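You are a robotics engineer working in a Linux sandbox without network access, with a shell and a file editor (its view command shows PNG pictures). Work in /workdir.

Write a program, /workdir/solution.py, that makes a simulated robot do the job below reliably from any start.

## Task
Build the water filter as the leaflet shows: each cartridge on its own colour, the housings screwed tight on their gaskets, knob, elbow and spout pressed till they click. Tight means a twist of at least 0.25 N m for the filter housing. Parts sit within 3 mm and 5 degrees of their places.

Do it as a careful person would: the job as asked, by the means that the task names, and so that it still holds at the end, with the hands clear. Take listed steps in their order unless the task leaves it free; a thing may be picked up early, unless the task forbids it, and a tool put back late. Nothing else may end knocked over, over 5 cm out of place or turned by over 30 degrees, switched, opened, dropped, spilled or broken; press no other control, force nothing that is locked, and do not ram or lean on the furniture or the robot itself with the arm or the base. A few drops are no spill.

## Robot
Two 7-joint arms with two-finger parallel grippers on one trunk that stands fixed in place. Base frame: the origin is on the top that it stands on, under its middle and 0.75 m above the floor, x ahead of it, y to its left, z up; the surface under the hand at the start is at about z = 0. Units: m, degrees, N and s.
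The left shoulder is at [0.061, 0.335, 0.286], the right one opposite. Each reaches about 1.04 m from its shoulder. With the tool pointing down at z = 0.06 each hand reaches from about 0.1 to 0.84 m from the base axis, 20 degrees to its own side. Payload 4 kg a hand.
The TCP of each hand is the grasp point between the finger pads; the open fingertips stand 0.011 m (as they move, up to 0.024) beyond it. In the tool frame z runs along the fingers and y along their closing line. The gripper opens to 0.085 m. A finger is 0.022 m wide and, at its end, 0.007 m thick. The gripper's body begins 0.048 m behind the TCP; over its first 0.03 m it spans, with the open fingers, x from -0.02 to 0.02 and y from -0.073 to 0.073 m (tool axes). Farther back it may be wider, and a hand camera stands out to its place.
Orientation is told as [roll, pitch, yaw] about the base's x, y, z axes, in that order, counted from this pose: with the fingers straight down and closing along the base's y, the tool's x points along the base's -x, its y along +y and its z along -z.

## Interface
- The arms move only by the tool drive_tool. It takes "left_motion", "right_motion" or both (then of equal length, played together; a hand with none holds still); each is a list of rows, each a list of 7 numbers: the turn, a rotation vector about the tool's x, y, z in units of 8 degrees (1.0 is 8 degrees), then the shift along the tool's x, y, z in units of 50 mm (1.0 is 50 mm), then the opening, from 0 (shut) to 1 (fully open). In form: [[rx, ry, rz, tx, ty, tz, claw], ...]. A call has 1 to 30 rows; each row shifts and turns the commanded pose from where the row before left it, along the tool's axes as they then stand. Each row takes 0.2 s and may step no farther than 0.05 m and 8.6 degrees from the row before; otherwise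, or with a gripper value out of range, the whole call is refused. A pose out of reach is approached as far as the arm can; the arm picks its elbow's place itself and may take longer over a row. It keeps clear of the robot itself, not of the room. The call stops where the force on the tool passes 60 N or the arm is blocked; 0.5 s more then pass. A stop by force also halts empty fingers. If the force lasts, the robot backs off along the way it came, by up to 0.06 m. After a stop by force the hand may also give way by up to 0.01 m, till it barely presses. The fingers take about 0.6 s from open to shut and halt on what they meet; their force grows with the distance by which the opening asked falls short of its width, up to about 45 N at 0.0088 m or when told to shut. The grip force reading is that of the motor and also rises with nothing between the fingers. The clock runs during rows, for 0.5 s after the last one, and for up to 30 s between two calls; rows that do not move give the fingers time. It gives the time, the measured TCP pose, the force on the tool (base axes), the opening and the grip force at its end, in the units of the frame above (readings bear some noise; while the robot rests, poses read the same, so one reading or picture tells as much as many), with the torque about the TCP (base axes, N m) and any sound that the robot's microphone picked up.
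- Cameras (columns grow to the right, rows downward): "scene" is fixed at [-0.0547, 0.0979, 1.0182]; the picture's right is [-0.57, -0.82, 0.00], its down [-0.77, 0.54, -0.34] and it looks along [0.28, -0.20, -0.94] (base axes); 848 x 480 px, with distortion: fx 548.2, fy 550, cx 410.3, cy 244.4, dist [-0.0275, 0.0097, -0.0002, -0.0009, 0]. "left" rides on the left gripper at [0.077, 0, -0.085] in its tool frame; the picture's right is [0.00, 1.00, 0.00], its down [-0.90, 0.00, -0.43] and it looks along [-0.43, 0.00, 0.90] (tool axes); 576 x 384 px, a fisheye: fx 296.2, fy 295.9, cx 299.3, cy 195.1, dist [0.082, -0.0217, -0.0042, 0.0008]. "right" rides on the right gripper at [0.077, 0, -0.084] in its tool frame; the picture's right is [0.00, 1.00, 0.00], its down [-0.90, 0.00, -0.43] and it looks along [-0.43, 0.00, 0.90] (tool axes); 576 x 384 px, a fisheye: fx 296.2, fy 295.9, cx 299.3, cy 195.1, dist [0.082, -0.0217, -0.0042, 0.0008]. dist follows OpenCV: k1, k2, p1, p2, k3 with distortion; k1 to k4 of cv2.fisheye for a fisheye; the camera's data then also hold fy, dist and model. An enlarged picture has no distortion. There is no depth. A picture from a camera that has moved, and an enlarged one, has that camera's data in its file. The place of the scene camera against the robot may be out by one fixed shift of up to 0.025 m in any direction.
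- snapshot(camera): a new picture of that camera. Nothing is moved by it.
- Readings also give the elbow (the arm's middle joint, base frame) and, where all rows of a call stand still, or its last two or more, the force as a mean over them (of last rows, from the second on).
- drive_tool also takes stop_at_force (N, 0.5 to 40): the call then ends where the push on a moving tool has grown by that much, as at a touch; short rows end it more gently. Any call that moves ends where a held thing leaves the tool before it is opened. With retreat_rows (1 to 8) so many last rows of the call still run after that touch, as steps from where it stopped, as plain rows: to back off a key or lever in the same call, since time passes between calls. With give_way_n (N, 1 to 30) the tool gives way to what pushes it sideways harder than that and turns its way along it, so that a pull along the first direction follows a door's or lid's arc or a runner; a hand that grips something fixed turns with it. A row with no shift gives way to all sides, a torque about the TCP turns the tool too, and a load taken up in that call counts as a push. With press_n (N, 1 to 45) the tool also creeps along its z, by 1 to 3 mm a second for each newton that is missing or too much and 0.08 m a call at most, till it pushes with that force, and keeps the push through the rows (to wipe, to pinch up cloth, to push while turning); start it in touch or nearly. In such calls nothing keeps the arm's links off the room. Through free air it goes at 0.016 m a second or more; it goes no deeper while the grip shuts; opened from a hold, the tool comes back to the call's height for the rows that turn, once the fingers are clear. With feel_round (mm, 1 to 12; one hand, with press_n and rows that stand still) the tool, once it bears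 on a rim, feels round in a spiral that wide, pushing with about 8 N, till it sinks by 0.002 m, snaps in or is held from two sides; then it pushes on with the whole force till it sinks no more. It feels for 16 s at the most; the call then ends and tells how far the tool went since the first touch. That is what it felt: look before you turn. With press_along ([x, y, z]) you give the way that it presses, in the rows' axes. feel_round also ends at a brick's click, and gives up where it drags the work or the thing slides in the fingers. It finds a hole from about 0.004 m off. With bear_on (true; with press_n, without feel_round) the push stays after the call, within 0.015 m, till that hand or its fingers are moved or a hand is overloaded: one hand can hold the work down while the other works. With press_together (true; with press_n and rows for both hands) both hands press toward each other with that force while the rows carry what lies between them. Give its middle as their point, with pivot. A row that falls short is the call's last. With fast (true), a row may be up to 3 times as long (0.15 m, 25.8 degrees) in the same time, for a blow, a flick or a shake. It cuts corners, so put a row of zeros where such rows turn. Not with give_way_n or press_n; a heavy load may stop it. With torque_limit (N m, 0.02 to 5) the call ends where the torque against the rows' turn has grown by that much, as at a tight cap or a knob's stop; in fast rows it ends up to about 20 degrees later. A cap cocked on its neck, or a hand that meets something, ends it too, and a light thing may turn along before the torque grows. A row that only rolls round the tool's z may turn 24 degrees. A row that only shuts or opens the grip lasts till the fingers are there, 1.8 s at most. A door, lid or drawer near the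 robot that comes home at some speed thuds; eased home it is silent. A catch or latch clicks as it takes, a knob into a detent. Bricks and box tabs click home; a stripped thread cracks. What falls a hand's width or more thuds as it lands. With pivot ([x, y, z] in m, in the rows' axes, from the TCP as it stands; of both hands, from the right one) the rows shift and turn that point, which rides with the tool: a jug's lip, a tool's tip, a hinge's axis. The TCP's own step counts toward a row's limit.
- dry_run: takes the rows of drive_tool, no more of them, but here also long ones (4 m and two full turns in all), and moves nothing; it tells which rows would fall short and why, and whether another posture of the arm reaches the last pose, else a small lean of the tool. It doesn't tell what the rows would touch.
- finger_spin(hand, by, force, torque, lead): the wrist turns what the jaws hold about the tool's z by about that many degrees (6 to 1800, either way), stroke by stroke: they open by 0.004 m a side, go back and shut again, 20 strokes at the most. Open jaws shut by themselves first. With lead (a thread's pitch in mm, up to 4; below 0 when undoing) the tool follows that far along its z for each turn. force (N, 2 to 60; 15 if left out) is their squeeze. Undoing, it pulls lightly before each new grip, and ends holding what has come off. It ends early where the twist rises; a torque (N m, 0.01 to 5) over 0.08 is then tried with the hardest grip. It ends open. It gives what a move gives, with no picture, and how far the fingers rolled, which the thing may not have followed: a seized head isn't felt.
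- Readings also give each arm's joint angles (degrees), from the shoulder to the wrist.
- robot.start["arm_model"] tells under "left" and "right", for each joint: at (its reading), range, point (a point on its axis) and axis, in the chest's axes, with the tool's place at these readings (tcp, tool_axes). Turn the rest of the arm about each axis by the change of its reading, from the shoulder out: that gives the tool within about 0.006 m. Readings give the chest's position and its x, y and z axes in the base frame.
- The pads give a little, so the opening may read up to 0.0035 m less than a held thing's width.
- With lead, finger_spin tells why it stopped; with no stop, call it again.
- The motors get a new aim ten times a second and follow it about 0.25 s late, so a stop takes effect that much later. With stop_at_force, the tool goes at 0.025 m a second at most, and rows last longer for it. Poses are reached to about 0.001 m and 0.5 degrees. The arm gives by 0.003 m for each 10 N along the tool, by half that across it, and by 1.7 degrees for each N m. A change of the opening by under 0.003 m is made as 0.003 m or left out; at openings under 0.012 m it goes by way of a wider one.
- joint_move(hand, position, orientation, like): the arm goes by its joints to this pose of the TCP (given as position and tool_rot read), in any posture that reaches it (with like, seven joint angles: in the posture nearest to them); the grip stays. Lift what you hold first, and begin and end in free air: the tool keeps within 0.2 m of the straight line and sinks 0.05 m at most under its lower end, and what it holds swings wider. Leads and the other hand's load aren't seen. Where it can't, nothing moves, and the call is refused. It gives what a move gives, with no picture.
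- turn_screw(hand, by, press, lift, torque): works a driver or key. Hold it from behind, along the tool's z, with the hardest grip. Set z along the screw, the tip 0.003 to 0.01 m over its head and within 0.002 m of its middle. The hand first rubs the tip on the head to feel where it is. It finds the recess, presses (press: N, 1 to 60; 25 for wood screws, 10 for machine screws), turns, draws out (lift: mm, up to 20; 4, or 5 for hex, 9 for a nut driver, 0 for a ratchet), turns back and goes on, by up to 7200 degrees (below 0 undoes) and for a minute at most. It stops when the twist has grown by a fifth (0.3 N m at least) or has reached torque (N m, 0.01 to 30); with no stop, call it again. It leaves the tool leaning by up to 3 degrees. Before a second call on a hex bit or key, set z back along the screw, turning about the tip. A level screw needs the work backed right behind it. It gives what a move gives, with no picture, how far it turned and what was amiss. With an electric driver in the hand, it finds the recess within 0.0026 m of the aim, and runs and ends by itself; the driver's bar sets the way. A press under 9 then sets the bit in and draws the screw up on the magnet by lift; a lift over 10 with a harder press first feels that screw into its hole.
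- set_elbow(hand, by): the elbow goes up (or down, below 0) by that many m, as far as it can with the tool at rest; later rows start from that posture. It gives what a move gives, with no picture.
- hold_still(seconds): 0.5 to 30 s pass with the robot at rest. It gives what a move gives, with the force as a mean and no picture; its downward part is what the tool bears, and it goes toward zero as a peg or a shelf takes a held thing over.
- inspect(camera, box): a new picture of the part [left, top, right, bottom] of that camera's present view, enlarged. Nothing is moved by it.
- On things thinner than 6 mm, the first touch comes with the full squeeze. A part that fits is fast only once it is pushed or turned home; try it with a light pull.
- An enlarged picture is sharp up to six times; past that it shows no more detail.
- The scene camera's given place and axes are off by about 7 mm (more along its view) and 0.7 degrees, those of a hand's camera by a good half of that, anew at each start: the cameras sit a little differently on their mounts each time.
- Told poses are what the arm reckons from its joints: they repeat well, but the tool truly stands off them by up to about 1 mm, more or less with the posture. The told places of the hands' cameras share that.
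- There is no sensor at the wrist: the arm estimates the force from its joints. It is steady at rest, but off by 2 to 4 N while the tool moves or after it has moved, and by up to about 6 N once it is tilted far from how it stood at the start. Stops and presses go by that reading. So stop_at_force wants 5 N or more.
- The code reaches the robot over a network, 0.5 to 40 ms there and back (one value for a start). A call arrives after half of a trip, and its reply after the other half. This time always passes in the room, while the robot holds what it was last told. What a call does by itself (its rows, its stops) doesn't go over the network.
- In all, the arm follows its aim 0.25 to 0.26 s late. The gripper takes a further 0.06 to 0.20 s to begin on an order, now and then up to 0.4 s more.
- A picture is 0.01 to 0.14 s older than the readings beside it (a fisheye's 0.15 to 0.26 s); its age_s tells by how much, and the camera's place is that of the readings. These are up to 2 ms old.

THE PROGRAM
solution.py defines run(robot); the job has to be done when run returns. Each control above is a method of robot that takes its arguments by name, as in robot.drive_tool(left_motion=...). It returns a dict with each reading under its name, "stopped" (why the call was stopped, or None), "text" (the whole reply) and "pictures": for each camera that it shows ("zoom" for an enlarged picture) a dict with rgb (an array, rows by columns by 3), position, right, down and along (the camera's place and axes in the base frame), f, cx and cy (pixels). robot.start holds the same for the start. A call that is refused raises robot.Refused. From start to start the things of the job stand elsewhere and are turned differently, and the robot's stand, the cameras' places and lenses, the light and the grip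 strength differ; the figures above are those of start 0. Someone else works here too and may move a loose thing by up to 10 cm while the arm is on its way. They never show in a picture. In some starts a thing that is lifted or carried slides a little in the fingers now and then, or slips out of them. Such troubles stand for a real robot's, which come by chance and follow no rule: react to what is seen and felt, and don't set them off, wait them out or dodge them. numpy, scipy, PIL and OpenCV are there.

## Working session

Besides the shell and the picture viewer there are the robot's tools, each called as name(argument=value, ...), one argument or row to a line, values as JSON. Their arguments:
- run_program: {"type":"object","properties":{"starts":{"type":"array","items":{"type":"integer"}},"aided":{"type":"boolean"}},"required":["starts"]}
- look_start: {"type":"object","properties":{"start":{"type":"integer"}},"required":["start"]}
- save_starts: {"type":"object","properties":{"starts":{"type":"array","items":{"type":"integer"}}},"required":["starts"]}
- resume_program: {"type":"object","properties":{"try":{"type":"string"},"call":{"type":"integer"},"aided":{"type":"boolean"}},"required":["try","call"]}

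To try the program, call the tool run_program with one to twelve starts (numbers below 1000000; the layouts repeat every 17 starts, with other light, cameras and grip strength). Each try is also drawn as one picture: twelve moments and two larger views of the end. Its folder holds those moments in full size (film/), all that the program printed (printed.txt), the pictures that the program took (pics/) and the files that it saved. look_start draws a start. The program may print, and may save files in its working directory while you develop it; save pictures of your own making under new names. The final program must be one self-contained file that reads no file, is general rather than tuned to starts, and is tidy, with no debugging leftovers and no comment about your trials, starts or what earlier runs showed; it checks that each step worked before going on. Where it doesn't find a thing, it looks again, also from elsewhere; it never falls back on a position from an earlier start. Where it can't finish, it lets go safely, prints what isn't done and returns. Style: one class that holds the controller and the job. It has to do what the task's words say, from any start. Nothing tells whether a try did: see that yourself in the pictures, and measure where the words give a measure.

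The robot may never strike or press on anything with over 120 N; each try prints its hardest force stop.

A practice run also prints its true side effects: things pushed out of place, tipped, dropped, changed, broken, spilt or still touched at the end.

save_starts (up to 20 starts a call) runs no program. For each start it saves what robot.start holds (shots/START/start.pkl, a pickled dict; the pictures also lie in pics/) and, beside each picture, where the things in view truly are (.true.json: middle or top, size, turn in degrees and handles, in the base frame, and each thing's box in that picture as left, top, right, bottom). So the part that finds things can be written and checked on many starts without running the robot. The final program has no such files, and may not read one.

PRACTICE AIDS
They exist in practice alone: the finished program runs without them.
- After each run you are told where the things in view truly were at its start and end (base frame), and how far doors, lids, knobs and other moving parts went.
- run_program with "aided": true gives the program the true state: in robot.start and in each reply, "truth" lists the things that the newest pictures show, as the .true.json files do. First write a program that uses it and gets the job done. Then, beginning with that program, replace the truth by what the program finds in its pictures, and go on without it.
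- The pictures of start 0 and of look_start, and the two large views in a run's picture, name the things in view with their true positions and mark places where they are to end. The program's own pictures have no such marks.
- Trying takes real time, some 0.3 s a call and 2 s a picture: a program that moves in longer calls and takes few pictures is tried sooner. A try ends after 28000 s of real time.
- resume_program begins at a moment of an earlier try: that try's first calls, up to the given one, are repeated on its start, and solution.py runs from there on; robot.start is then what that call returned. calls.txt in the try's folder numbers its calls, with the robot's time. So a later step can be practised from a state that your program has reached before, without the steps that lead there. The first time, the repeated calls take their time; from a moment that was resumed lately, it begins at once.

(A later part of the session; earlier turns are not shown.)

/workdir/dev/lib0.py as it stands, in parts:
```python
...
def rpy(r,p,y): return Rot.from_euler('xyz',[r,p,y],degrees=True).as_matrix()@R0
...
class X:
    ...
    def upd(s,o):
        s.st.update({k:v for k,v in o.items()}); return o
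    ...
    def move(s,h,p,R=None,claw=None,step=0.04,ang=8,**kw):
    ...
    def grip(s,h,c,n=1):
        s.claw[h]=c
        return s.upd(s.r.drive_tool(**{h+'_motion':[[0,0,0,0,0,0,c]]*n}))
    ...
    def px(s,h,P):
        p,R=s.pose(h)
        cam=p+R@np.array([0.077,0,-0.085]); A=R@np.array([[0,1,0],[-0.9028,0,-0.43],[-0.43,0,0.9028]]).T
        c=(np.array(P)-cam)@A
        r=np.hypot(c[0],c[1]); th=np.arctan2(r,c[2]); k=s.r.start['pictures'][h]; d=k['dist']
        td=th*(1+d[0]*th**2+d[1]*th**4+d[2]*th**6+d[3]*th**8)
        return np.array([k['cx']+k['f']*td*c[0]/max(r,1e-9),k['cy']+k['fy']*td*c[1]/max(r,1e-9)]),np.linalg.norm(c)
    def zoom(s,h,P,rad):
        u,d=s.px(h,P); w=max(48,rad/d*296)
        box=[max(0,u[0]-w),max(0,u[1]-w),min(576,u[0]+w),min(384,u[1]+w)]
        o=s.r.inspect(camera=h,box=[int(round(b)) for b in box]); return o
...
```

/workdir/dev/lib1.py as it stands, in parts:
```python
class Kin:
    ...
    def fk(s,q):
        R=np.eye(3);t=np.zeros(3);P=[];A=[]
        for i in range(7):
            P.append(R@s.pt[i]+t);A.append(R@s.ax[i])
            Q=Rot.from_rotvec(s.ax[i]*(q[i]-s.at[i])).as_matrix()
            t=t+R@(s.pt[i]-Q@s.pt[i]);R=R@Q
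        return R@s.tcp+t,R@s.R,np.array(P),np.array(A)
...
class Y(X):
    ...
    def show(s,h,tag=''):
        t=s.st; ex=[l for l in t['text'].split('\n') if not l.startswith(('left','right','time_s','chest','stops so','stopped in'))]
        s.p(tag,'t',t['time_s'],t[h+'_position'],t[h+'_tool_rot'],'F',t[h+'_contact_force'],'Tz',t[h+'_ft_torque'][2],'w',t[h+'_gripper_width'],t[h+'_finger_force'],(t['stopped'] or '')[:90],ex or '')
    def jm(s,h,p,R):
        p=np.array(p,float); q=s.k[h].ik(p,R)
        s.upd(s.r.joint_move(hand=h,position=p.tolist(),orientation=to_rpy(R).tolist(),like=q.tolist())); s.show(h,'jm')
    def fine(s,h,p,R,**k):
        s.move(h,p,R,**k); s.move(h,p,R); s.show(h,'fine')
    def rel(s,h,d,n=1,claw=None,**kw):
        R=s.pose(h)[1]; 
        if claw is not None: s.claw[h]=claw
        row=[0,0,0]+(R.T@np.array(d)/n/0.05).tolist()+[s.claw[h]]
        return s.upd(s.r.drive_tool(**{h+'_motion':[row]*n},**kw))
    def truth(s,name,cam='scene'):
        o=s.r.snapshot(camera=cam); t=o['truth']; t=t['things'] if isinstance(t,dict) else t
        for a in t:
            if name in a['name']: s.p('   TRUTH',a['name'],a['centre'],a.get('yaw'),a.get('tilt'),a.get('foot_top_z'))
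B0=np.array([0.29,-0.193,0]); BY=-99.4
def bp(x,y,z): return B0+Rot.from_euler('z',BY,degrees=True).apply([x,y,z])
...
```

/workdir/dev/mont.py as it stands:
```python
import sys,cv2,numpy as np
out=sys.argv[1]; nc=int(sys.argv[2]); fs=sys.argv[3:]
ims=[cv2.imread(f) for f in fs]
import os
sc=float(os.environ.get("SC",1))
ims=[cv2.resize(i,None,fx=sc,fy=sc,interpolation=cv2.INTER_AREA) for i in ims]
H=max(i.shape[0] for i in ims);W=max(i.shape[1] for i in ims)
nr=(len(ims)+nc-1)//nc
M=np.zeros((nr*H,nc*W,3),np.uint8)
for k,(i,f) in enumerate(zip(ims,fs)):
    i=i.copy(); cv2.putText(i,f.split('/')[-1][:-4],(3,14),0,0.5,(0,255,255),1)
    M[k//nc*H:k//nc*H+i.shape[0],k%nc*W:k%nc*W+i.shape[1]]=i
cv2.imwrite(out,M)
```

run_program(
  starts=[2],
  aided=true,
)

```text
start 2: the program ran to its end; ended at 210 s after 91 calls; force stops 0; side effects: wf sediment is still touched; picture: runs/007_start2/film.png
truly, at the start (base frame, m): water filter base middle [0.29, -0.193, 0.028], turned -99.0 degrees; housing gasket middle [0.297, 0.021, 0.014], turned 0.0 degrees; sediment cartridge middle [0.197, 0.105, 0.047], turned 0.0 degrees; housing gasket middle [0.297, 0.105, 0.014], turned 0.0 degrees; carbon cartridge middle [0.197, 0.189, 0.047], turned 0.0 degrees; housing gasket middle [0.297, 0.189, 0.014], turned 0.0 degrees; mineral cartridge middle [0.197, 0.021, 0.047], turned 0.0 degrees; filter housing middle [0.203, -0.419, 0.054], turned 180.0 degrees; filter housing middle [0.094, -0.554, 0.028], turned -148.0 degrees; filter housing middle [0.226, -0.595, 0.032], turned -142.0 degrees; swivel spout middle [0.305, -0.586, 0.073], turned -180.0 degrees; inlet elbow middle [0.305, -0.489, 0.023], turned 180.0 degrees; tap knob middle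 [0.305, -0.415, 0.015], turned 180.0 degrees; water filter leaflet middle [0.527, -0.114, 0.133], turned -100.0 degrees; spray bottle trigger middle [0.45, -0.849, 0.097], turned to -0.0 degrees (shut 0.0, open 20.0); filter cartridge tray middle [0.255, 0.105, 0.006], turned 0.0 degrees
truly, at the end (base frame, m): water filter base middle [0.29, -0.193, 0.028], turned -99.0 degrees; housing gasket middle [0.276, -0.101, 0.032], turned 0.0 degrees; sediment cartridge middle [0.277, -0.101, 0.073], turned -15.0 degrees; housing gasket middle [0.293, 0.103, 0.014], turned -1.0 degrees; carbon cartridge middle [0.194, 0.189, 0.047], turned -1.0 degrees; housing gasket middle [0.294, 0.187, 0.014], turned -1.0 degrees; mineral cartridge middle [0.184, 0.022, 0.047], turned -2.0 degrees; filter housing middle [0.255, -0.503, 0.054], turned 180.0 degrees; filter housing middle [0.094, -0.554, 0.028], turned -148.0 degrees; filter housing middle [0.226, -0.595, 0.032], turned 172.0 degrees; swivel spout middle [0.305, -0.586, 0.073], turned -180.0 degrees; inlet elbow middle [0.305, -0.489, 0.023], turned 180.0 degrees; tap knob middle [0.305, -0.415, 0.015], turned 180.0 degrees; filter cartridge tray middle [0.251, 0.104, 0.006], turned -1.0 degrees; water filter leaflet middle [0.527, -0.114, 0.133], turned -100.0 degrees; filter housing tray middle [0.255, -0.505, 0.011], turned 180.0 degrees
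truly, parts that move: spray bottle trigger turns from 0 (shut) to 20 (open) degrees: -0 at the start, -0 to -0 on the way, -0 at the end
```

```bash
cd /workdir; grep -v "^jm\|leaflet\|tray\|base\|chest\|^right\|^left\|0.14\] 0.0 0" runs/007_start2/log.txt | head -62| cut -c1-400; P=runs/007_start2/pics; Z=($P/*zoom.png); echo ${#Z[@]}; SC=0.5 python3 dev/mont.py pics/a.png 6 ${Z[@]}
```

```text
fine t 12.3 [0.2719, 0.0208, 0.0647] [0.0, 0.1, 89.8] F [-1.9, -1.2, -2.0] Tz -0.14 w 0.0184 0.1  
fine t 13.8 [0.2723, 0.0208, 0.036] [-0.2, -0.1, 89.8] F [-1.9, 1.8, 5.9] Tz 0.04 w 0.0184 0.4  
grip t 14.8 [0.2725, 0.0192, 0.0362] [-0.2, -0.1, 89.8] F [-0.6, -0.7, 4.3] Tz 0.08 w 0.0065 47.6  
lift t 15.9 [0.2706, 0.0213, 0.0629] [0.1, -0.4, 89.8] F [-0.9, -1.6, -2.3] Tz -0.12 w 0.0065 47.6  
   TRUTH housing gasket [0.296, 0.021, 0.04] 0.0 0 [0.039, 0.042]
   TRUTH housing gasket [0.293, 0.103, 0.014] -1.0 0 [0.012, 0.015]
   TRUTH housing gasket [0.294, 0.187, 0.014] -1.0 0 [0.012, 0.015]
fine t 20.5 [0.2517, -0.1008, 0.0737] [-0.1, 0.1, 89.9] F [-0.3, -1.3, -3.3] Tz -0.15 w 0.0065 47.7  
   TRUTH housing gasket [0.277, -0.101, 0.051] 0.0 1 [0.049, 0.053]
   TRUTH housing gasket [0.293, 0.103, 0.014] -1.0 0 [0.012, 0.015]
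   TRUTH housing gasket [0.294, 0.187, 0.014] -1.0 0 [0.012, 0.015]
dn t 21.3 [0.2516, -0.1014, 0.073] [0.1, -0.1, 89.9] F [-0.1, -2.2, -0.9] Tz -0.07 w 0.0065 47.6  
dn t 22.1 [0.2517, -0.1014, 0.0715] [0.1, -0.2, 89.9] F [-0.4, -1.4, -1.2] Tz 0.07 w 0.0065 47.7  
dn t 22.8 [0.252, -0.1012, 0.0702] [0.1, -0.2, 89.9] F [-1.1, 0.2, 0.3] Tz 0.03 w 0.0065 47.2  
dn t 23.6 [0.2519, -0.1012, 0.0702] [0.1, -0.2, 89.9] F [-1.4, 1.0, 3.1] Tz 0.03 w 0.0065 47.6  
open t 25.0 [0.2518, -0.1009, 0.0701] [0.1, -0.2, 89.9] F [-1.0, -0.3, -2.4] Tz -0.05 w 0.0189 0.0  
   TRUTH housing gasket [0.276, -0.101, 0.032] 0.0 0 [0.03, 0.033]
   TRUTH housing gasket [0.293, 0.103, 0.014] -1.0 0 [0.012, 0.015]
   TRUTH housing gasket [0.294, 0.187, 0.014] -1.0 0 [0.012, 0.015]
fine t 31.1 [0.1975, 0.1047, 0.0849] [0.0, -0.2, 90.0] F [0.0, 0.2, -1.9] Tz -0.08 w 0.0644 0.1  
grip t 32.2 [0.1975, 0.1046, 0.0854] [-0.2, 0.0, 90.0] F [-0.6, -0.7, -2.0] Tz 0.01 w 0.0352 48.5  
fine t 37.2 [0.2769, -0.1017, 0.1347] [0.0, -0.2, 90.1] F [-1.2, -1.3, -3.4] Tz 0.13 w 0.0352 49.4  
   TRUTH sediment cartridge [0.277, -0.1, 0.096] -2.0 1 [0.053, 0.139]
dn t 38.0 [0.2767, -0.1016, 0.1311] [-0.2, 0.1, 90.1] F [-1.2, -0.4, -1.7] Tz 0.08 w 0.0352 49.3  
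dn t 38.8 [0.2765, -0.1017, 0.1288] [-0.3, 0.2, 90.1] F [-0.9, -0.5, -1.8] Tz 0.17 w 0.0352 48.7  
dn t 39.5 [0.2762, -0.1018, 0.1249] [-0.2, 0.2, 90.1] F [-0.6, -0.7, -2.8] Tz 0.09 w 0.0352 49.1  
dn t 40.3 [0.2764, -0.1019, 0.1228] [-0.1, 0.3, 90.1] F [-0.7, -1.7, -3.4] Tz 0.07 w 0.0348 49.4  
dn t 41.0 [0.2766, -0.1015, 0.1194] [0.0, 0.4, 90.1] F [-1.9, -1.2, -2.1] Tz 0.15 w 0.0348 48.2  
dn t 41.7 [0.2765, -0.1019, 0.117] [-0.2, 0.3, 90.1] F [-1.1, -0.5, -2.1] Tz 0.2 w 0.0348 48.9  
dn t 42.5 [0.2762, -0.1019, 0.1132] [-0.2, 0.2, 90.1] F [-1.4, 0.7, -1.9] Tz 0.09 w 0.0348 48.5  
dn t 43.2 [0.2769, -0.1017, 0.1112] [0.0, 0.3, 90.1] F [-1.0, 0.0, 0.1] Tz 0.13 w 0.0348 48.9  
dn t 44.0 [0.277, -0.1019, 0.1112] [0.0, 0.2, 90.1] F [-1.6, 1.3, 5.0] Tz 0.15 w 0.0348 49.0  
dn t 44.7 [0.2774, -0.1021, 0.111] [0.0, 0.2, 90.1] F [-1.4, 1.3, 9.6] Tz 0.18 w 0.0348 48.5  
dn t 45.4 [0.2778, -0.1019, 0.1107] [0.1, 0.3, 90.1] F [-1.8, 3.1, 15.3] Tz 0.18 w 0.0348 49.0  
dn t 46.2 [0.2777, -0.1019, 0.1107] [-0.1, 0.3, 90.1] F [-3.4, 5.4, 21.4] Tz 0.2 w 0.0348 48.7  
open t 48.0 [0.2777, -0.1016, 0.1106] [0.0, 0.3, 90.1] F [0.1, 0.6, -2.1] Tz 0.0 w 0.0636 0.1  
   TRUTH sediment cartridge [0.277, -0.101, 0.073] -2.0 0 [0.03, 0.115]
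[-32.   9.   0. 152.   0.  19. -58.]
[-32.  18.   0. 140.   0.  37.   0.] [-0.2199876   0.13716874 -0.96581064]
fine t 59.2 [0.2032, -0.4192, 0.0953] [0.0, -15.1, 147.8] F [-0.8, -0.7, -0.8] Tz -0.12 w 0.0852 0.2  
grip t 60.5 [0.2032, -0.4192, 0.0952] [0.0, -15.2, 147.8] F [-0.7, -0.7, -0.8] Tz -0.12 w 0.0 38.9  
fine t 67.7 [0.2771, -0.1011, 0.2176] [0.5, -14.7, -137.2] F [0.8, -1.0, -1.0] Tz -0.23 w 0.0 39.3  
   TRUTH housing gasket [0.276, -0.101, 0.032] 0.0 0 [0.03, 0.033]
   TRUTH housing gasket [0.293, 0.103, 0.014] -1.0 0 [0.012, 0.015]
   TRUTH housing gasket [0.294, 0.187, 0.014] -1.0 0 [0.012, 0.015]
   TRUTH filter housing [0.255, -0.503, 0.054] 180.0 0 [0.004, 0.104]
   TRUTH filter housing [0.094, -0.554, 0.028] -148.0 90 [0.0, 0.056]
   TRUTH filter housing [0.226, -0.595, 0.032] 172.0 90 [0.004, 0.06]
fine t 69.5 [0.2769, -0.1014, 0.1412] [-0.2, -15.0, -137.1] F [-0.5, -0.5, -1.1] Tz -0.12 w 0.0 39.3  
dn t 70.3 [0.2768, -0.1013, 0.1398] [-0.2, -15.0, -137.1] F [0.4, -1.1, 4.4] Tz -0.19 w 0.0 38.7  
dn t 71.0 [0.2779, -0.1015, 0.141] [0.0, -14.9, -137.1] F [-0.1, -4.0, 11.8] Tz -0.24 w 0.0 39.1  
open t 72.3 [0.2766, -0.1013, 0.1374] [-0.1, -15.1, -137.1] F [1.1, -0.7, -1.9] Tz -0.23 w 0.0852 0.0  
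   TRUTH filter housing [0.255, -0.503, 0.054] 180.0 0 [0.004, 0.104]
   TRUTH filter housing [0.094, -0.554, 0.028] -148.0 90 [0.0, 0.056]
   TRUTH filter housing [0.226, -0.595, 0.032] 172.0 90 [0.004, 0.06]
fine t 86.0 [0.2764, -0.1018, 0.1347] [-0.3, 0.1, 120.1] F [-0.6, -0.7, -2.3] Tz 0.05 w 0.0852 0.2  
spin t 109.5 [0.2777, -0.1019, 0.1348] [0.2, -0.1, -59.7] F [0.6, 1.0, -1.2] Tz -0.01 w 0.0508 0.1  ['fingers rolled: 360.0', 'strokes: 3']
   TRUTH filter housing [0.255, -0.503, 0.054] 180.0 0 [0.004, 0.104]
   TRUTH filter housing [0.094, -0.554, 0.028] -148.0 90 [0.0, 0.056]
   TRUTH filter housing [0.226, -0.595, 0.032] 172.0 90 [0.004, 0.06]
fingers rolled: 360.0
strokes: 3
12
```

View /workdir/pics/a.png

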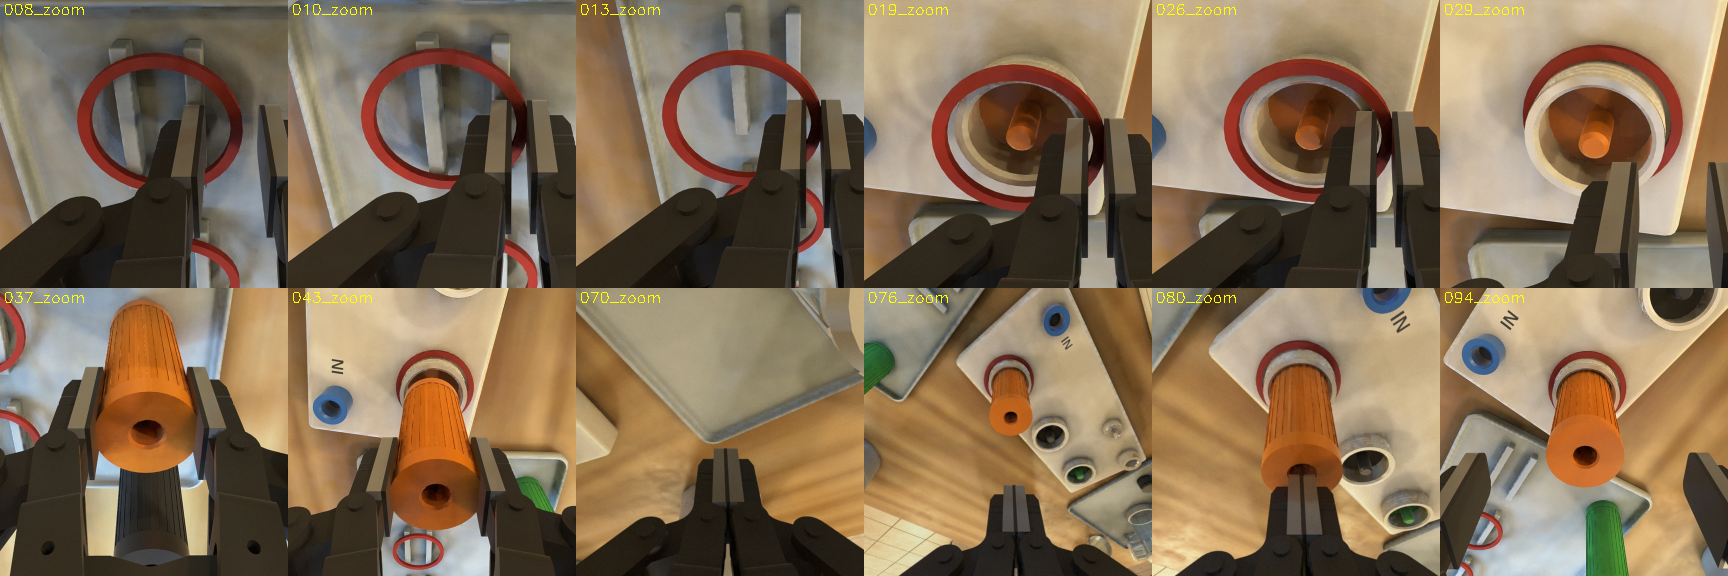

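```bash
cd /workdir; grep -n joint_move runs/007_start2/calls.txt; python3 - <<'E'
import pickle
p=pickle.load(open('shots/2/start.pkl','rb'))['pictures']
s=open('dev/lib0.py').read()
s=s.replace("k=s.r.start['pictures'][h]; d=k['dist']","k=INTR[h]; d=k['dist']")
s+="INTR="+repr({h:{k:(p[h][k] if k!='dist' else p[h][k].tolist()) for k in('f','fy','cx','cy','dist')} for h in('left','right')})+"\n"
open('dev/lib0.py','w').write(s)
E
cat > dev/e5.py <<'E'
def run(robot):
    x=Y(robot); N=bp(-0.088,-0.028,0.046)
    h='right'
    R=rpy(0,0,148); E=np.array([0.255,-0.503,0.1])
    x.jm(h,E+[0,0,0.15],R); x.move(h,E+[0,0,0.15],R,claw=1); x.fine(h,E+[0,0,0.05],R); x.zoom(h,E-[0,0,0.04],0.07); x.fine(h,E,R); x.grip(h,0); x.show(h,'grip'); x.zoom(h,E-[0,0,0.04],0.07)
    x.rel(h,[0,0,0.18],5)
    R=rpy(0,0,220); T=N+[0,0,0.096]
    x.jm(h,T+[0,0,0.12],R); x.fine(h,T+[0,0,0.08],R); x.zoom(h,N+[0,0,0.1],0.09); x.truth('filter housing',h)
    x.fine(h,T+[0,0,0.004],R); x.zoom(h,N+[0,0,0.04],0.07)
    for i in range(10):
        x.rel(h,[0,0,-0.002]); x.show(h,'dn')
        if x.st[h+'_contact_force'][2]>6: break
    x.truth('filter housing',h)
    for k in range(5):
      for i in range(4):
        x.upd(robot.drive_tool(right_motion=[[0,0,2.5,0,0,0,0]]*3,press_n=8,torque_limit=0.35)); x.show(h,'turn')
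        if x.st['stopped']: break
      x.truth('filter housing',h); x.truth('base',h); x.zoom(h,N+[0,0,0.04],0.07)
      if x.st['stopped']: break
      x.grip(h,0.85); x.show(h,'open')
      x.upd(robot.drive_tool(right_motion=[[0,0,-3,0,0,0,0.85]]*10)); x.show(h,'back')
      x.grip(h,0); x.show(h,'grip')
    x.grip(h,1); x.rel(h,[0,0,0.08],3); x.truth('',h)
E
cat dev/lib0.py dev/lib1.py dev/e5.py > solution.py; sed -i "s/if name in a\['name'\]:/if name in a['name'] and 'centre' in a and np.hypot(*(np.array(a['centre'])-B0)[:2])<0.17:/" solution.py dev/lib1.py
```

```text
1:1 5.0 s joint_move
2:2 10.2 s joint_move
55:55 53.0 s joint_move
56:56 56.4 s joint_move
63:63 66.2 s joint_move
76:76 77.8 s joint_move
77:77 82.9 s joint_move
```

resume_program(
  try="runs/007_start2",
  call=55,
  aided=true,
)

```text
start 2: the program ran to its end; ended at 115 s after 52 calls; force stops 0; side effects: none; picture: runs/008_start2/film.png
truly, at the start (base frame, m): water filter base middle [0.29, -0.193, 0.028], turned -99.0 degrees; housing gasket middle [0.297, 0.021, 0.014], turned 0.0 degrees; sediment cartridge middle [0.197, 0.105, 0.047], turned 0.0 degrees; housing gasket middle [0.297, 0.105, 0.014], turned 0.0 degrees; carbon cartridge middle [0.197, 0.189, 0.047], turned 0.0 degrees; housing gasket middle [0.297, 0.189, 0.014], turned 0.0 degrees; mineral cartridge middle [0.197, 0.021, 0.047], turned 0.0 degrees; filter housing middle [0.203, -0.419, 0.054], turned 180.0 degrees; filter housing middle [0.094, -0.554, 0.028], turned -148.0 degrees; filter housing middle [0.226, -0.595, 0.032], turned -142.0 degrees; swivel spout middle [0.305, -0.586, 0.073], turned -180.0 degrees; inlet elbow middle [0.305, -0.489, 0.023], turned 180.0 degrees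; tap knob middle [0.305, -0.415, 0.015], turned 180.0 degrees; water filter leaflet middle [0.527, -0.114, 0.133], turned -100.0 degrees; spray bottle trigger middle [0.45, -0.849, 0.097], turned to -0.0 degrees (shut 0.0, open 20.0); filter cartridge tray middle [0.255, 0.105, 0.006], turned 0.0 degrees
truly, at the end (base frame, m): water filter base middle [0.29, -0.193, 0.028], turned -99.0 degrees; housing gasket middle [0.276, -0.101, 0.032], turned 0.0 degrees; sediment cartridge middle [0.276, -0.101, 0.073], turned 64.0 degrees; housing gasket middle [0.293, 0.103, 0.014], turned -1.0 degrees; carbon cartridge middle [0.194, 0.189, 0.047], turned -1.0 degrees; housing gasket middle [0.294, 0.187, 0.014], turned -1.0 degrees; mineral cartridge middle [0.184, 0.022, 0.047], turned -2.0 degrees; filter housing middle [0.203, -0.419, 0.054], turned 180.0 degrees; filter housing middle [0.094, -0.554, 0.028], turned -148.0 degrees; filter housing middle [0.226, -0.595, 0.032], turned -142.0 degrees; swivel spout middle [0.305, -0.586, 0.073], turned -180.0 degrees; inlet elbow middle [0.305, -0.489, 0.023], turned 180.0 degrees; tap knob middle [0.305, -0.415, 0.015], turned 180.0 degrees; water filter leaflet middle [0.527, -0.114, 0.133], turned -100.0 degrees; filter cartridge tray middle [0.251, 0.104, 0.006], turned -1.0 degrees
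truly, parts that move: spray bottle trigger turns from 0 (shut) to 20 (open) degrees: -0 at the start, -0 to -0 on the way, -0 at the end
```

```bash
cd /workdir; cat >> dev/lib1.py <<'E'
def near(x,name,p,cam):
    t=x.r.snapshot(camera=cam)['truth']; t=t['things'] if isinstance(t,dict) else t
    return min([a for a in t if a['name']==name],key=lambda a:np.linalg.norm(np.array(a['centre'])-p)+a['tilt']*0.01)
E
python3 - <<'E'
s=open('dev/e5.py').read()
s=s.replace("""    R=rpy(0,0,148); E=np.array([0.255,-0.503,0.1])
""","""    R=rpy(0,-15,148); E=np.array([0.203,-0.419,0.1])
    x.jm(h,E+[0,0,0.15],R); x.move(h,E+[0,0,0.05],R,claw=1); x.move(h,E+[0,0,0.15],R)
    a=near(x,'filter housing',E,h); x.p(a); assert a['centre'][0]>0.24
    R=rpy(0,0,148); E=np.array(a['centre'])+[0,0,0.046]
""")
open('dev/e5.py','w').write(s)
E
cat dev/lib0.py dev/lib1.py dev/e5.py > solution.py
```

```text
(no output)
```

resume_program(
  try="runs/007_start2",
  call=55,
  aided=true,
)

```text
start 2: the program ran to its end; ended at 151 s after 78 calls; force stops 0; side effects: none; picture: runs/009_start2/film.png
truly, at the start (base frame, m): water filter base middle [0.29, -0.193, 0.028], turned -99.0 degrees; housing gasket middle [0.297, 0.021, 0.014], turned 0.0 degrees; sediment cartridge middle [0.197, 0.105, 0.047], turned 0.0 degrees; housing gasket middle [0.297, 0.105, 0.014], turned 0.0 degrees; carbon cartridge middle [0.197, 0.189, 0.047], turned 0.0 degrees; housing gasket middle [0.297, 0.189, 0.014], turned 0.0 degrees; mineral cartridge middle [0.197, 0.021, 0.047], turned 0.0 degrees; filter housing middle [0.203, -0.419, 0.054], turned 180.0 degrees; filter housing middle [0.094, -0.554, 0.028], turned -148.0 degrees; filter housing middle [0.226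, -0.595, 0.032], turned -142.0 degrees; swivel spout middle [0.305, -0.586, 0.073], turned -180.0 degrees; inlet elbow middle [0.305, -0.489, 0.023], turned 180.0 degrees; tap knob middle [0.305, -0.415, 0.015], turned 180.0 degrees; water filter leaflet middle [0.527, -0.114, 0.133], turned -100.0 degrees; spray bottle trigger middle [0.45, -0.849, 0.097], turned to -0.0 degrees (shut 0.0, open 20.0); filter cartridge tray middle [0.255, 0.105, 0.006], turned 0.0 degrees
truly, at the end (base frame, m): water filter base middle [0.288, -0.192, 0.028], turned -99.0 degrees; housing gasket middle [0.273, -0.101, 0.031], turned 1.0 degrees; sediment cartridge middle [0.274, -0.101, 0.073], turned -1.0 degrees; housing gasket middle [0.293, 0.103, 0.014], turned -1.0 degrees; carbon cartridge middle [0.194, 0.189, 0.047], turned -1.0 degrees; housing gasket middle [0.294, 0.187, 0.014], turned -1.0 degrees; mineral cartridge middle [0.184, 0.022, 0.047], turned -2.0 degrees; filter housing middle [0.274, -0.101, 0.083], turned -117.0 degrees; filter housing middle [0.094, -0.554, 0.028], turned -148.0 degrees; filter housing middle [0.226, -0.595, 0.032], turned -176.0 degrees; swivel spout middle [0.305, -0.586, 0.073], turned -180.0 degrees; inlet elbow middle [0.305, -0.489, 0.023], turned 180.0 degrees; tap knob middle [0.305, -0.415, 0.015], turned 180.0 degrees; water filter leaflet middle [0.527, -0.114, 0.133], turned -100.0 degrees; filter cartridge tray middle [0.251, 0.104, 0.006], turned -1.0 degrees; filter housing tray middle [0.255, -0.505, 0.011], turned 180.0 degrees
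truly, parts that move: spray bottle trigger turns from 0 (shut) to 20 (open) degrees: -0 at the start, -0 to -0 on the way, -0 at the end
```

```bash
cd /workdir; grep -v "^jm" runs/009_start2/log.txt | head -62| cut -c1-200; P=runs/009_start2/pics; Z=($P/*zoom.png); echo ${#Z[@]}; SC=0.6 python3 dev/mont.py pics/a.png 5 ${Z[@]:0:4} ${Z[-1]}
```

```text
{'name': 'filter housing', 'centre': [0.254, -0.502, 0.054], 'size': [0.056, 0.056, 0.1], 'yaw': 179.0, 'tilt': 0, 'foot_top_z': [0.004, 0.104]}
fine t 62.7 [0.2539, -0.5024, 0.1502] [-0.1, 0.2, 148.1] F [0.2, -2.4, -2.0] Tz -0.04 w 0.0852 0.1  
fine t 64.4 [0.2536, -0.5015, 0.0999] [0.2, -0.2, 148.0] F [0.8, -0.7, -0.5] Tz -0.01 w 0.0852 0.0  
grip t 66.1 [0.2541, -0.502, 0.1003] [-0.1, 0.0, 148.2] F [-0.9, -1.7, 0.9] Tz -0.17 w 0.0553 48.7  
fine t 73.8 [0.2759, -0.1014, 0.2211] [0.4, 0.0, -140.1] F [-1.3, -1.2, 0.2] Tz -0.09 w 0.0553 49.0  
   TRUTH filter housing [0.276, -0.101, 0.175] -109.0 1 [0.125, 0.225]
fine t 75.6 [0.2768, -0.1016, 0.1465] [-0.1, 0.0, -140.1] F [1.0, -1.0, -0.1] Tz -0.1 w 0.0553 48.3  
dn t 76.4 [0.2761, -0.102, 0.1446] [-0.1, 0.0, -140.1] F [-0.8, -1.3, -1.5] Tz -0.06 w 0.0553 49.0  
dn t 77.2 [0.2763, -0.1019, 0.1427] [-0.1, 0.0, -140.1] F [0.1, -1.8, 0.1] Tz 0.05 w 0.0553 48.8  
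dn t 77.9 [0.2763, -0.1018, 0.1401] [-0.1, 0.0, -140.1] F [0.6, -0.9, -0.2] Tz -0.05 w 0.0553 48.7  
dn t 78.6 [0.2762, -0.1015, 0.1381] [-0.2, 0.0, -140.1] F [0.4, -0.5, -0.8] Tz -0.12 w 0.0553 47.7  
dn t 79.4 [0.2762, -0.1015, 0.1381] [-0.2, 0.0, -140.1] F [-0.1, -1.7, 3.6] Tz -0.09 w 0.0553 48.0  
dn t 80.1 [0.2762, -0.1015, 0.1381] [-0.2, 0.0, -140.1] F [-0.8, -2.7, 8.8] Tz -0.11 w 0.0553 48.4  
   TRUTH filter housing [0.276, -0.101, 0.092] -109.0 0 [0.042, 0.142]
turn t 83.3 [0.2761, -0.1013, 0.1376] [-0.3, -0.1, 160.5] F [-2.8, -1.5, 7.9] Tz -0.05 w 0.0553 48.5  
turn t 85.4 [0.2763, -0.1012, 0.1371] [-0.2, -0.1, 100.3] F [-0.1, 1.0, 7.2] Tz 0.08 w 0.0553 48.0  
turn t 87.5 [0.2767, -0.1012, 0.1367] [-0.2, -0.2, 40.4] F [-0.5, -1.9, 7.3] Tz -0.14 w 0.0553 48.1  
turn t 89.6 [0.2759, -0.1015, 0.136] [-0.1, 0.3, -19.6] F [-1.8, -1.3, 8.5] Tz -0.08 w 0.0553 47.8  
   TRUTH filter housing [0.275, -0.101, 0.09] 12.0 0 [0.04, 0.14]
   TRUTH water filter base [0.289, -0.193, 0.028] -99.0 0 [0.0, 0.056]
open t 91.7 [0.2759, -0.1016, 0.136] [0.0, 0.3, -19.6] F [-0.7, -1.6, -1.8] Tz 0.03 w 0.0724 0.0  
back t 95.2 [0.2767, -0.1015, 0.134] [0.1, 0.2, -139.4] F [0.2, -1.4, -1.1] Tz 0.0 w 0.0724 0.1  
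grip t 96.8 [0.2762, -0.101, 0.1342] [0.0, 0.1, -139.8] F [-0.6, 1.4, 2.3] Tz 0.04 w 0.0556 48.6  
turn t 99.0 [0.2764, -0.1018, 0.1337] [-0.1, 0.1, 160.6] F [-1.9, -1.8, 9.4] Tz 0.03 w 0.0556 48.3  
turn t 101.0 [0.2758, -0.1021, 0.1334] [0.0, 0.0, 100.3] F [-2.0, -2.6, 8.7] Tz 0.0 w 0.0556 48.6  
turn t 103.2 [0.2749, -0.1021, 0.1328] [0.0, 0.1, 40.5] F [-3.2, -1.0, 8.3] Tz -0.01 w 0.0556 48.0  
turn t 106.3 [0.2749, -0.1013, 0.1322] [0.0, 0.4, -19.8] F [-3.1, -1.6, 7.0] Tz -0.06 w 0.0556 48.4  
   TRUTH filter housing [0.276, -0.101, 0.088] 131.0 0 [0.038, 0.138]
   TRUTH water filter base [0.289, -0.193, 0.028] -99.0 0 [0.0, 0.056]
open t 107.8 [0.2749, -0.1013, 0.1322] [0.1, 0.4, -19.8] F [-0.2, -1.6, 1.6] Tz -0.11 w 0.0728 0.1  
back t 111.2 [0.2769, -0.1024, 0.1298] [0.0, 0.2, -139.6] F [1.6, -1.9, -0.5] Tz -0.19 w 0.0728 0.0  
grip t 112.9 [0.276, -0.1012, 0.1299] [-0.3, 0.0, -139.7] F [-1.9, -0.2, -1.0] Tz 0.02 w 0.0559 49.1  
turn t 115.0 [0.276, -0.1015, 0.1294] [-0.3, -0.1, 160.2] F [-3.1, -0.1, 3.6] Tz 0.09 w 0.0559 48.3  
turn t 117.1 [0.2757, -0.1017, 0.1291] [-0.2, -0.1, 100.5] F [-1.0, -2.9, 6.1] Tz -0.02 w 0.0559 48.4  
turn t 119.2 [0.2754, -0.1016, 0.1286] [-0.2, -0.1, 40.5] F [-3.4, -2.0, 4.9] Tz -0.03 w 0.0559 48.4  
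turn t 121.3 [0.2751, -0.1012, 0.1279] [-0.1, 0.5, -19.7] F [-0.7, -0.1, 6.4] Tz 0.09 w 0.0559 49.1  
   TRUTH filter housing [0.275, -0.101, 0.086] -109.0 0 [0.036, 0.136]
   TRUTH water filter base [0.289, -0.193, 0.028] -99.0 0 [0.0, 0.056]
open t 123.0 [0.2751, -0.1013, 0.1279] [-0.1, 0.5, -19.7] F [2.1, 0.0, -0.4] Tz 0.05 w 0.0728 0.2  
back t 126.5 [0.277, -0.1018, 0.1256] [0.0, 0.3, -139.8] F [0.7, 0.5, 1.0] Tz -0.04 w 0.0728 0.1  
grip t 128.1 [0.276, -0.1009, 0.1261] [-0.2, 0.1, -139.7] F [-2.6, 1.3, 0.1] Tz 0.18 w 0.0553 48.1  
turn t 130.2 [0.276, -0.1017, 0.1255] [-0.2, 0.1, 160.6] F [-1.1, -1.9, 8.9] Tz -0.03 w 0.0553 48.8  
turn t 132.3 [0.2756, -0.1021, 0.1249] [-0.1, 0.1, 100.5] F [-4.2, -0.9, 7.0] Tz -0.01 w 0.0553 48.0  
turn t 134.5 [0.2747, -0.1019, 0.1242] [-0.1, 0.1, 40.1] F [-4.6, -3.0, 7.8] Tz -0.1 w 0.0553 47.7  
turn t 136.6 [0.2745, -0.1012, 0.1241] [0.1, 0.6, -19.9] F [-3.5, 2.0, 6.1] Tz 0.11 w 0.0553 47.5  
   TRUTH filter housing [0.275, -0.101, 0.084] 11.0 0 [0.034, 0.134]
   TRUTH water filter base [0.289, -0.193, 0.028] -99.0 0 [0.0, 0.056]
open t 138.1 [0.2745, -0.1013, 0.1241] [0.1, 0.6, -19.8] F [0.1, -0.3, 1.3] Tz 0.07 w 0.0724 0.1  
back t 141.5 [0.2775, -0.1015, 0.1218] [0.0, 0.2, -139.9] F [1.1, -0.2, -0.5] Tz 0.05 w 0.0724 0.1  
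grip t 142.9 [0.2758, -0.1007, 0.1222] [-0.1, 0.3, -139.7] F [-1.9, 3.8, 0.4] Tz -0.13 w 0.0556 48.0  
turn t 145.1 [0.2763, -0.1018, 0.1213] [-0.2, -0.3, 160.5] F [-1.1, -0.7, 3.4] Tz 0.02 w 0.0556 48.3  
turn t 147.2 [0.2756, -0.1024, 0.1209] [-0.1, -0.3, 100.5] F [-3.9, -2.5, 8.2] Tz 0.02 w 0.0556 48.5  
turn t 148.1 [0.2751, -0.1036, 0.1209] [0.0, -0.3, 95.6] F [1.3, -1.4, 0.2] Tz -0.6 w 0.0553 47.1 stopped in row 1 (right hand): the torque grew by the amount asked; the commanded pose is  
   TRUTH filter housing [0.275, -0.101, 0.083] -117.0 0 [0.033, 0.133]
   TRUTH water filter base [0.289, -0.193, 0.028] -99.0 0 [0.0, 0.056]
   TRUTH water filter base [0.288, -0.192, 0.028] -99.0 0 [0.0, 0.056]
   TRUTH housing gasket [0.273, -0.101, 0.031] 1.0 0 [0.03, 0.033]
   TRUTH sediment cartridge [0.274, -0.101, 0.073] -1.0 0 [0.03, 0.115]
   TRUTH filter housing [0.274, -0.101, 0.083] -117.0 0 [0.033, 0.133]
9
```

View /workdir/pics/a.png

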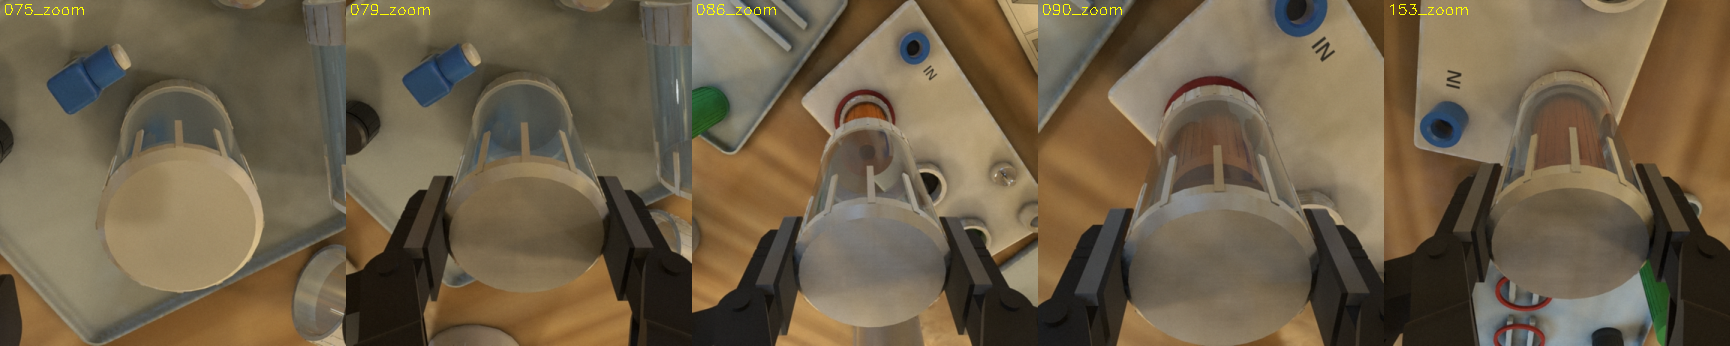

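```bash
cd /workdir
python3 - <<'E'
import pickle,numpy as np
exec(open('dev/lib0.py').read().split('class X')[0]); exec(open('dev/lib1.py').read().split('class Y')[0])
np.set_printoptions(precision=4,suppress=True)
for s in (0,2):
  d=pickle.load(open(f'shots/{s}/start.pkl','rb'))
  for h in('left','right'):
    t,R,P,A=Kin(d['arm_model'][h],np.array(d['chest position'])).fk(np.zeros(7)); print(s,h,t,R.round(3).tolist()); print(P.round(4).tolist()); print(A.round(3).tolist())
E
```

```text
0 left [0.0601 0.3286 1.3303] [[-1.0, -0.0, 0.0], [0.0, -1.0, -0.0], [0.0, -0.0, 1.0]]
[[0.0599, 0.33, 0.1574], [0.0599, 0.3354, 0.2857], [0.0599, 0.3418, 0.4961], [0.0599, 0.3354, 0.7065], [0.06, 0.329, 0.9149], [0.06, 0.3288, 1.0208], [0.06, 0.3287, 1.1883]]
[[0.0, 0.0, -1.0], [0.0, 1.0, 0.0], [0.0, -0.0, 1.0], [-0.0, 1.0, 0.0], [0.0, 0.0, 1.0], [0.0, 1.0, 0.0], [0.0, -0.0, 1.0]]
0 right [ 0.0599 -0.3288  1.3304] [[-1.0, -0.0, -0.0], [0.0, -1.0, -0.0], [-0.0, -0.0, 1.0]]
[[0.0599, -0.33, 0.1574], [0.0599, -0.3353, 0.2857], [0.0599, -0.3417, 0.4961], [0.0599, -0.3353, 0.7065], [0.0599, -0.329, 0.9151], [0.0599, -0.3288, 1.0209], [0.06, -0.3287, 1.1884]]
[[0.0, 0.0, 1.0], [0.0, 1.0, 0.0], [-0.0, 0.0, -1.0], [0.0, 1.0, 0.0], [0.0, 0.0, -1.0], [0.0, 1.0, 0.0], [0.0, 0.0, -1.0]]
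2 left [0.0597 0.3284 1.3305] [[-1.0, -0.0, -0.0], [0.0, -1.0, -0.0], [-0.0, -0.0, 1.0]]
[[0.0599, 0.3299, 0.1576], [0.0599, 0.3353, 0.2859], [0.0599, 0.3416, 0.4964], [0.0598, 0.3353, 0.7067], [0.0598, 0.3289, 0.9151], [0.0597, 0.3288, 1.021], [0.0597, 0.3285, 1.1885]]
[[0.0, 0.0, -1.0], [0.0, 1.0, 0.0], [-0.0, -0.0, 1.0], [0.0, 1.0, -0.0], [-0.0, 0.0, 1.0], [0.0, 1.0, 0.0], [-0.0, -0.0, 1.0]]
2 right [ 0.0599 -0.3286  1.3304] [[-1.0, -0.0, -0.0], [0.0, -1.0, 0.0], [-0.0, 0.0, 1.0]]
[[0.0599, -0.3301, 0.1576], [0.0599, -0.3355, 0.2859], [0.0599, -0.3419, 0.4963], [0.0599, -0.3355, 0.7066], [0.0598, -0.3291, 0.915], [0.0598, -0.3289, 1.0209], [0.0599, -0.3287, 1.1883]]
[[0.0, 0.0, 1.0], [0.0, 1.0, 0.0], [-0.0, -0.0, -1.0], [-0.0, 1.0, 0.0], [0.0, 0.0, -1.0], [0.0, 1.0, -0.0], [0.0, -0.0, -1.0]]
```

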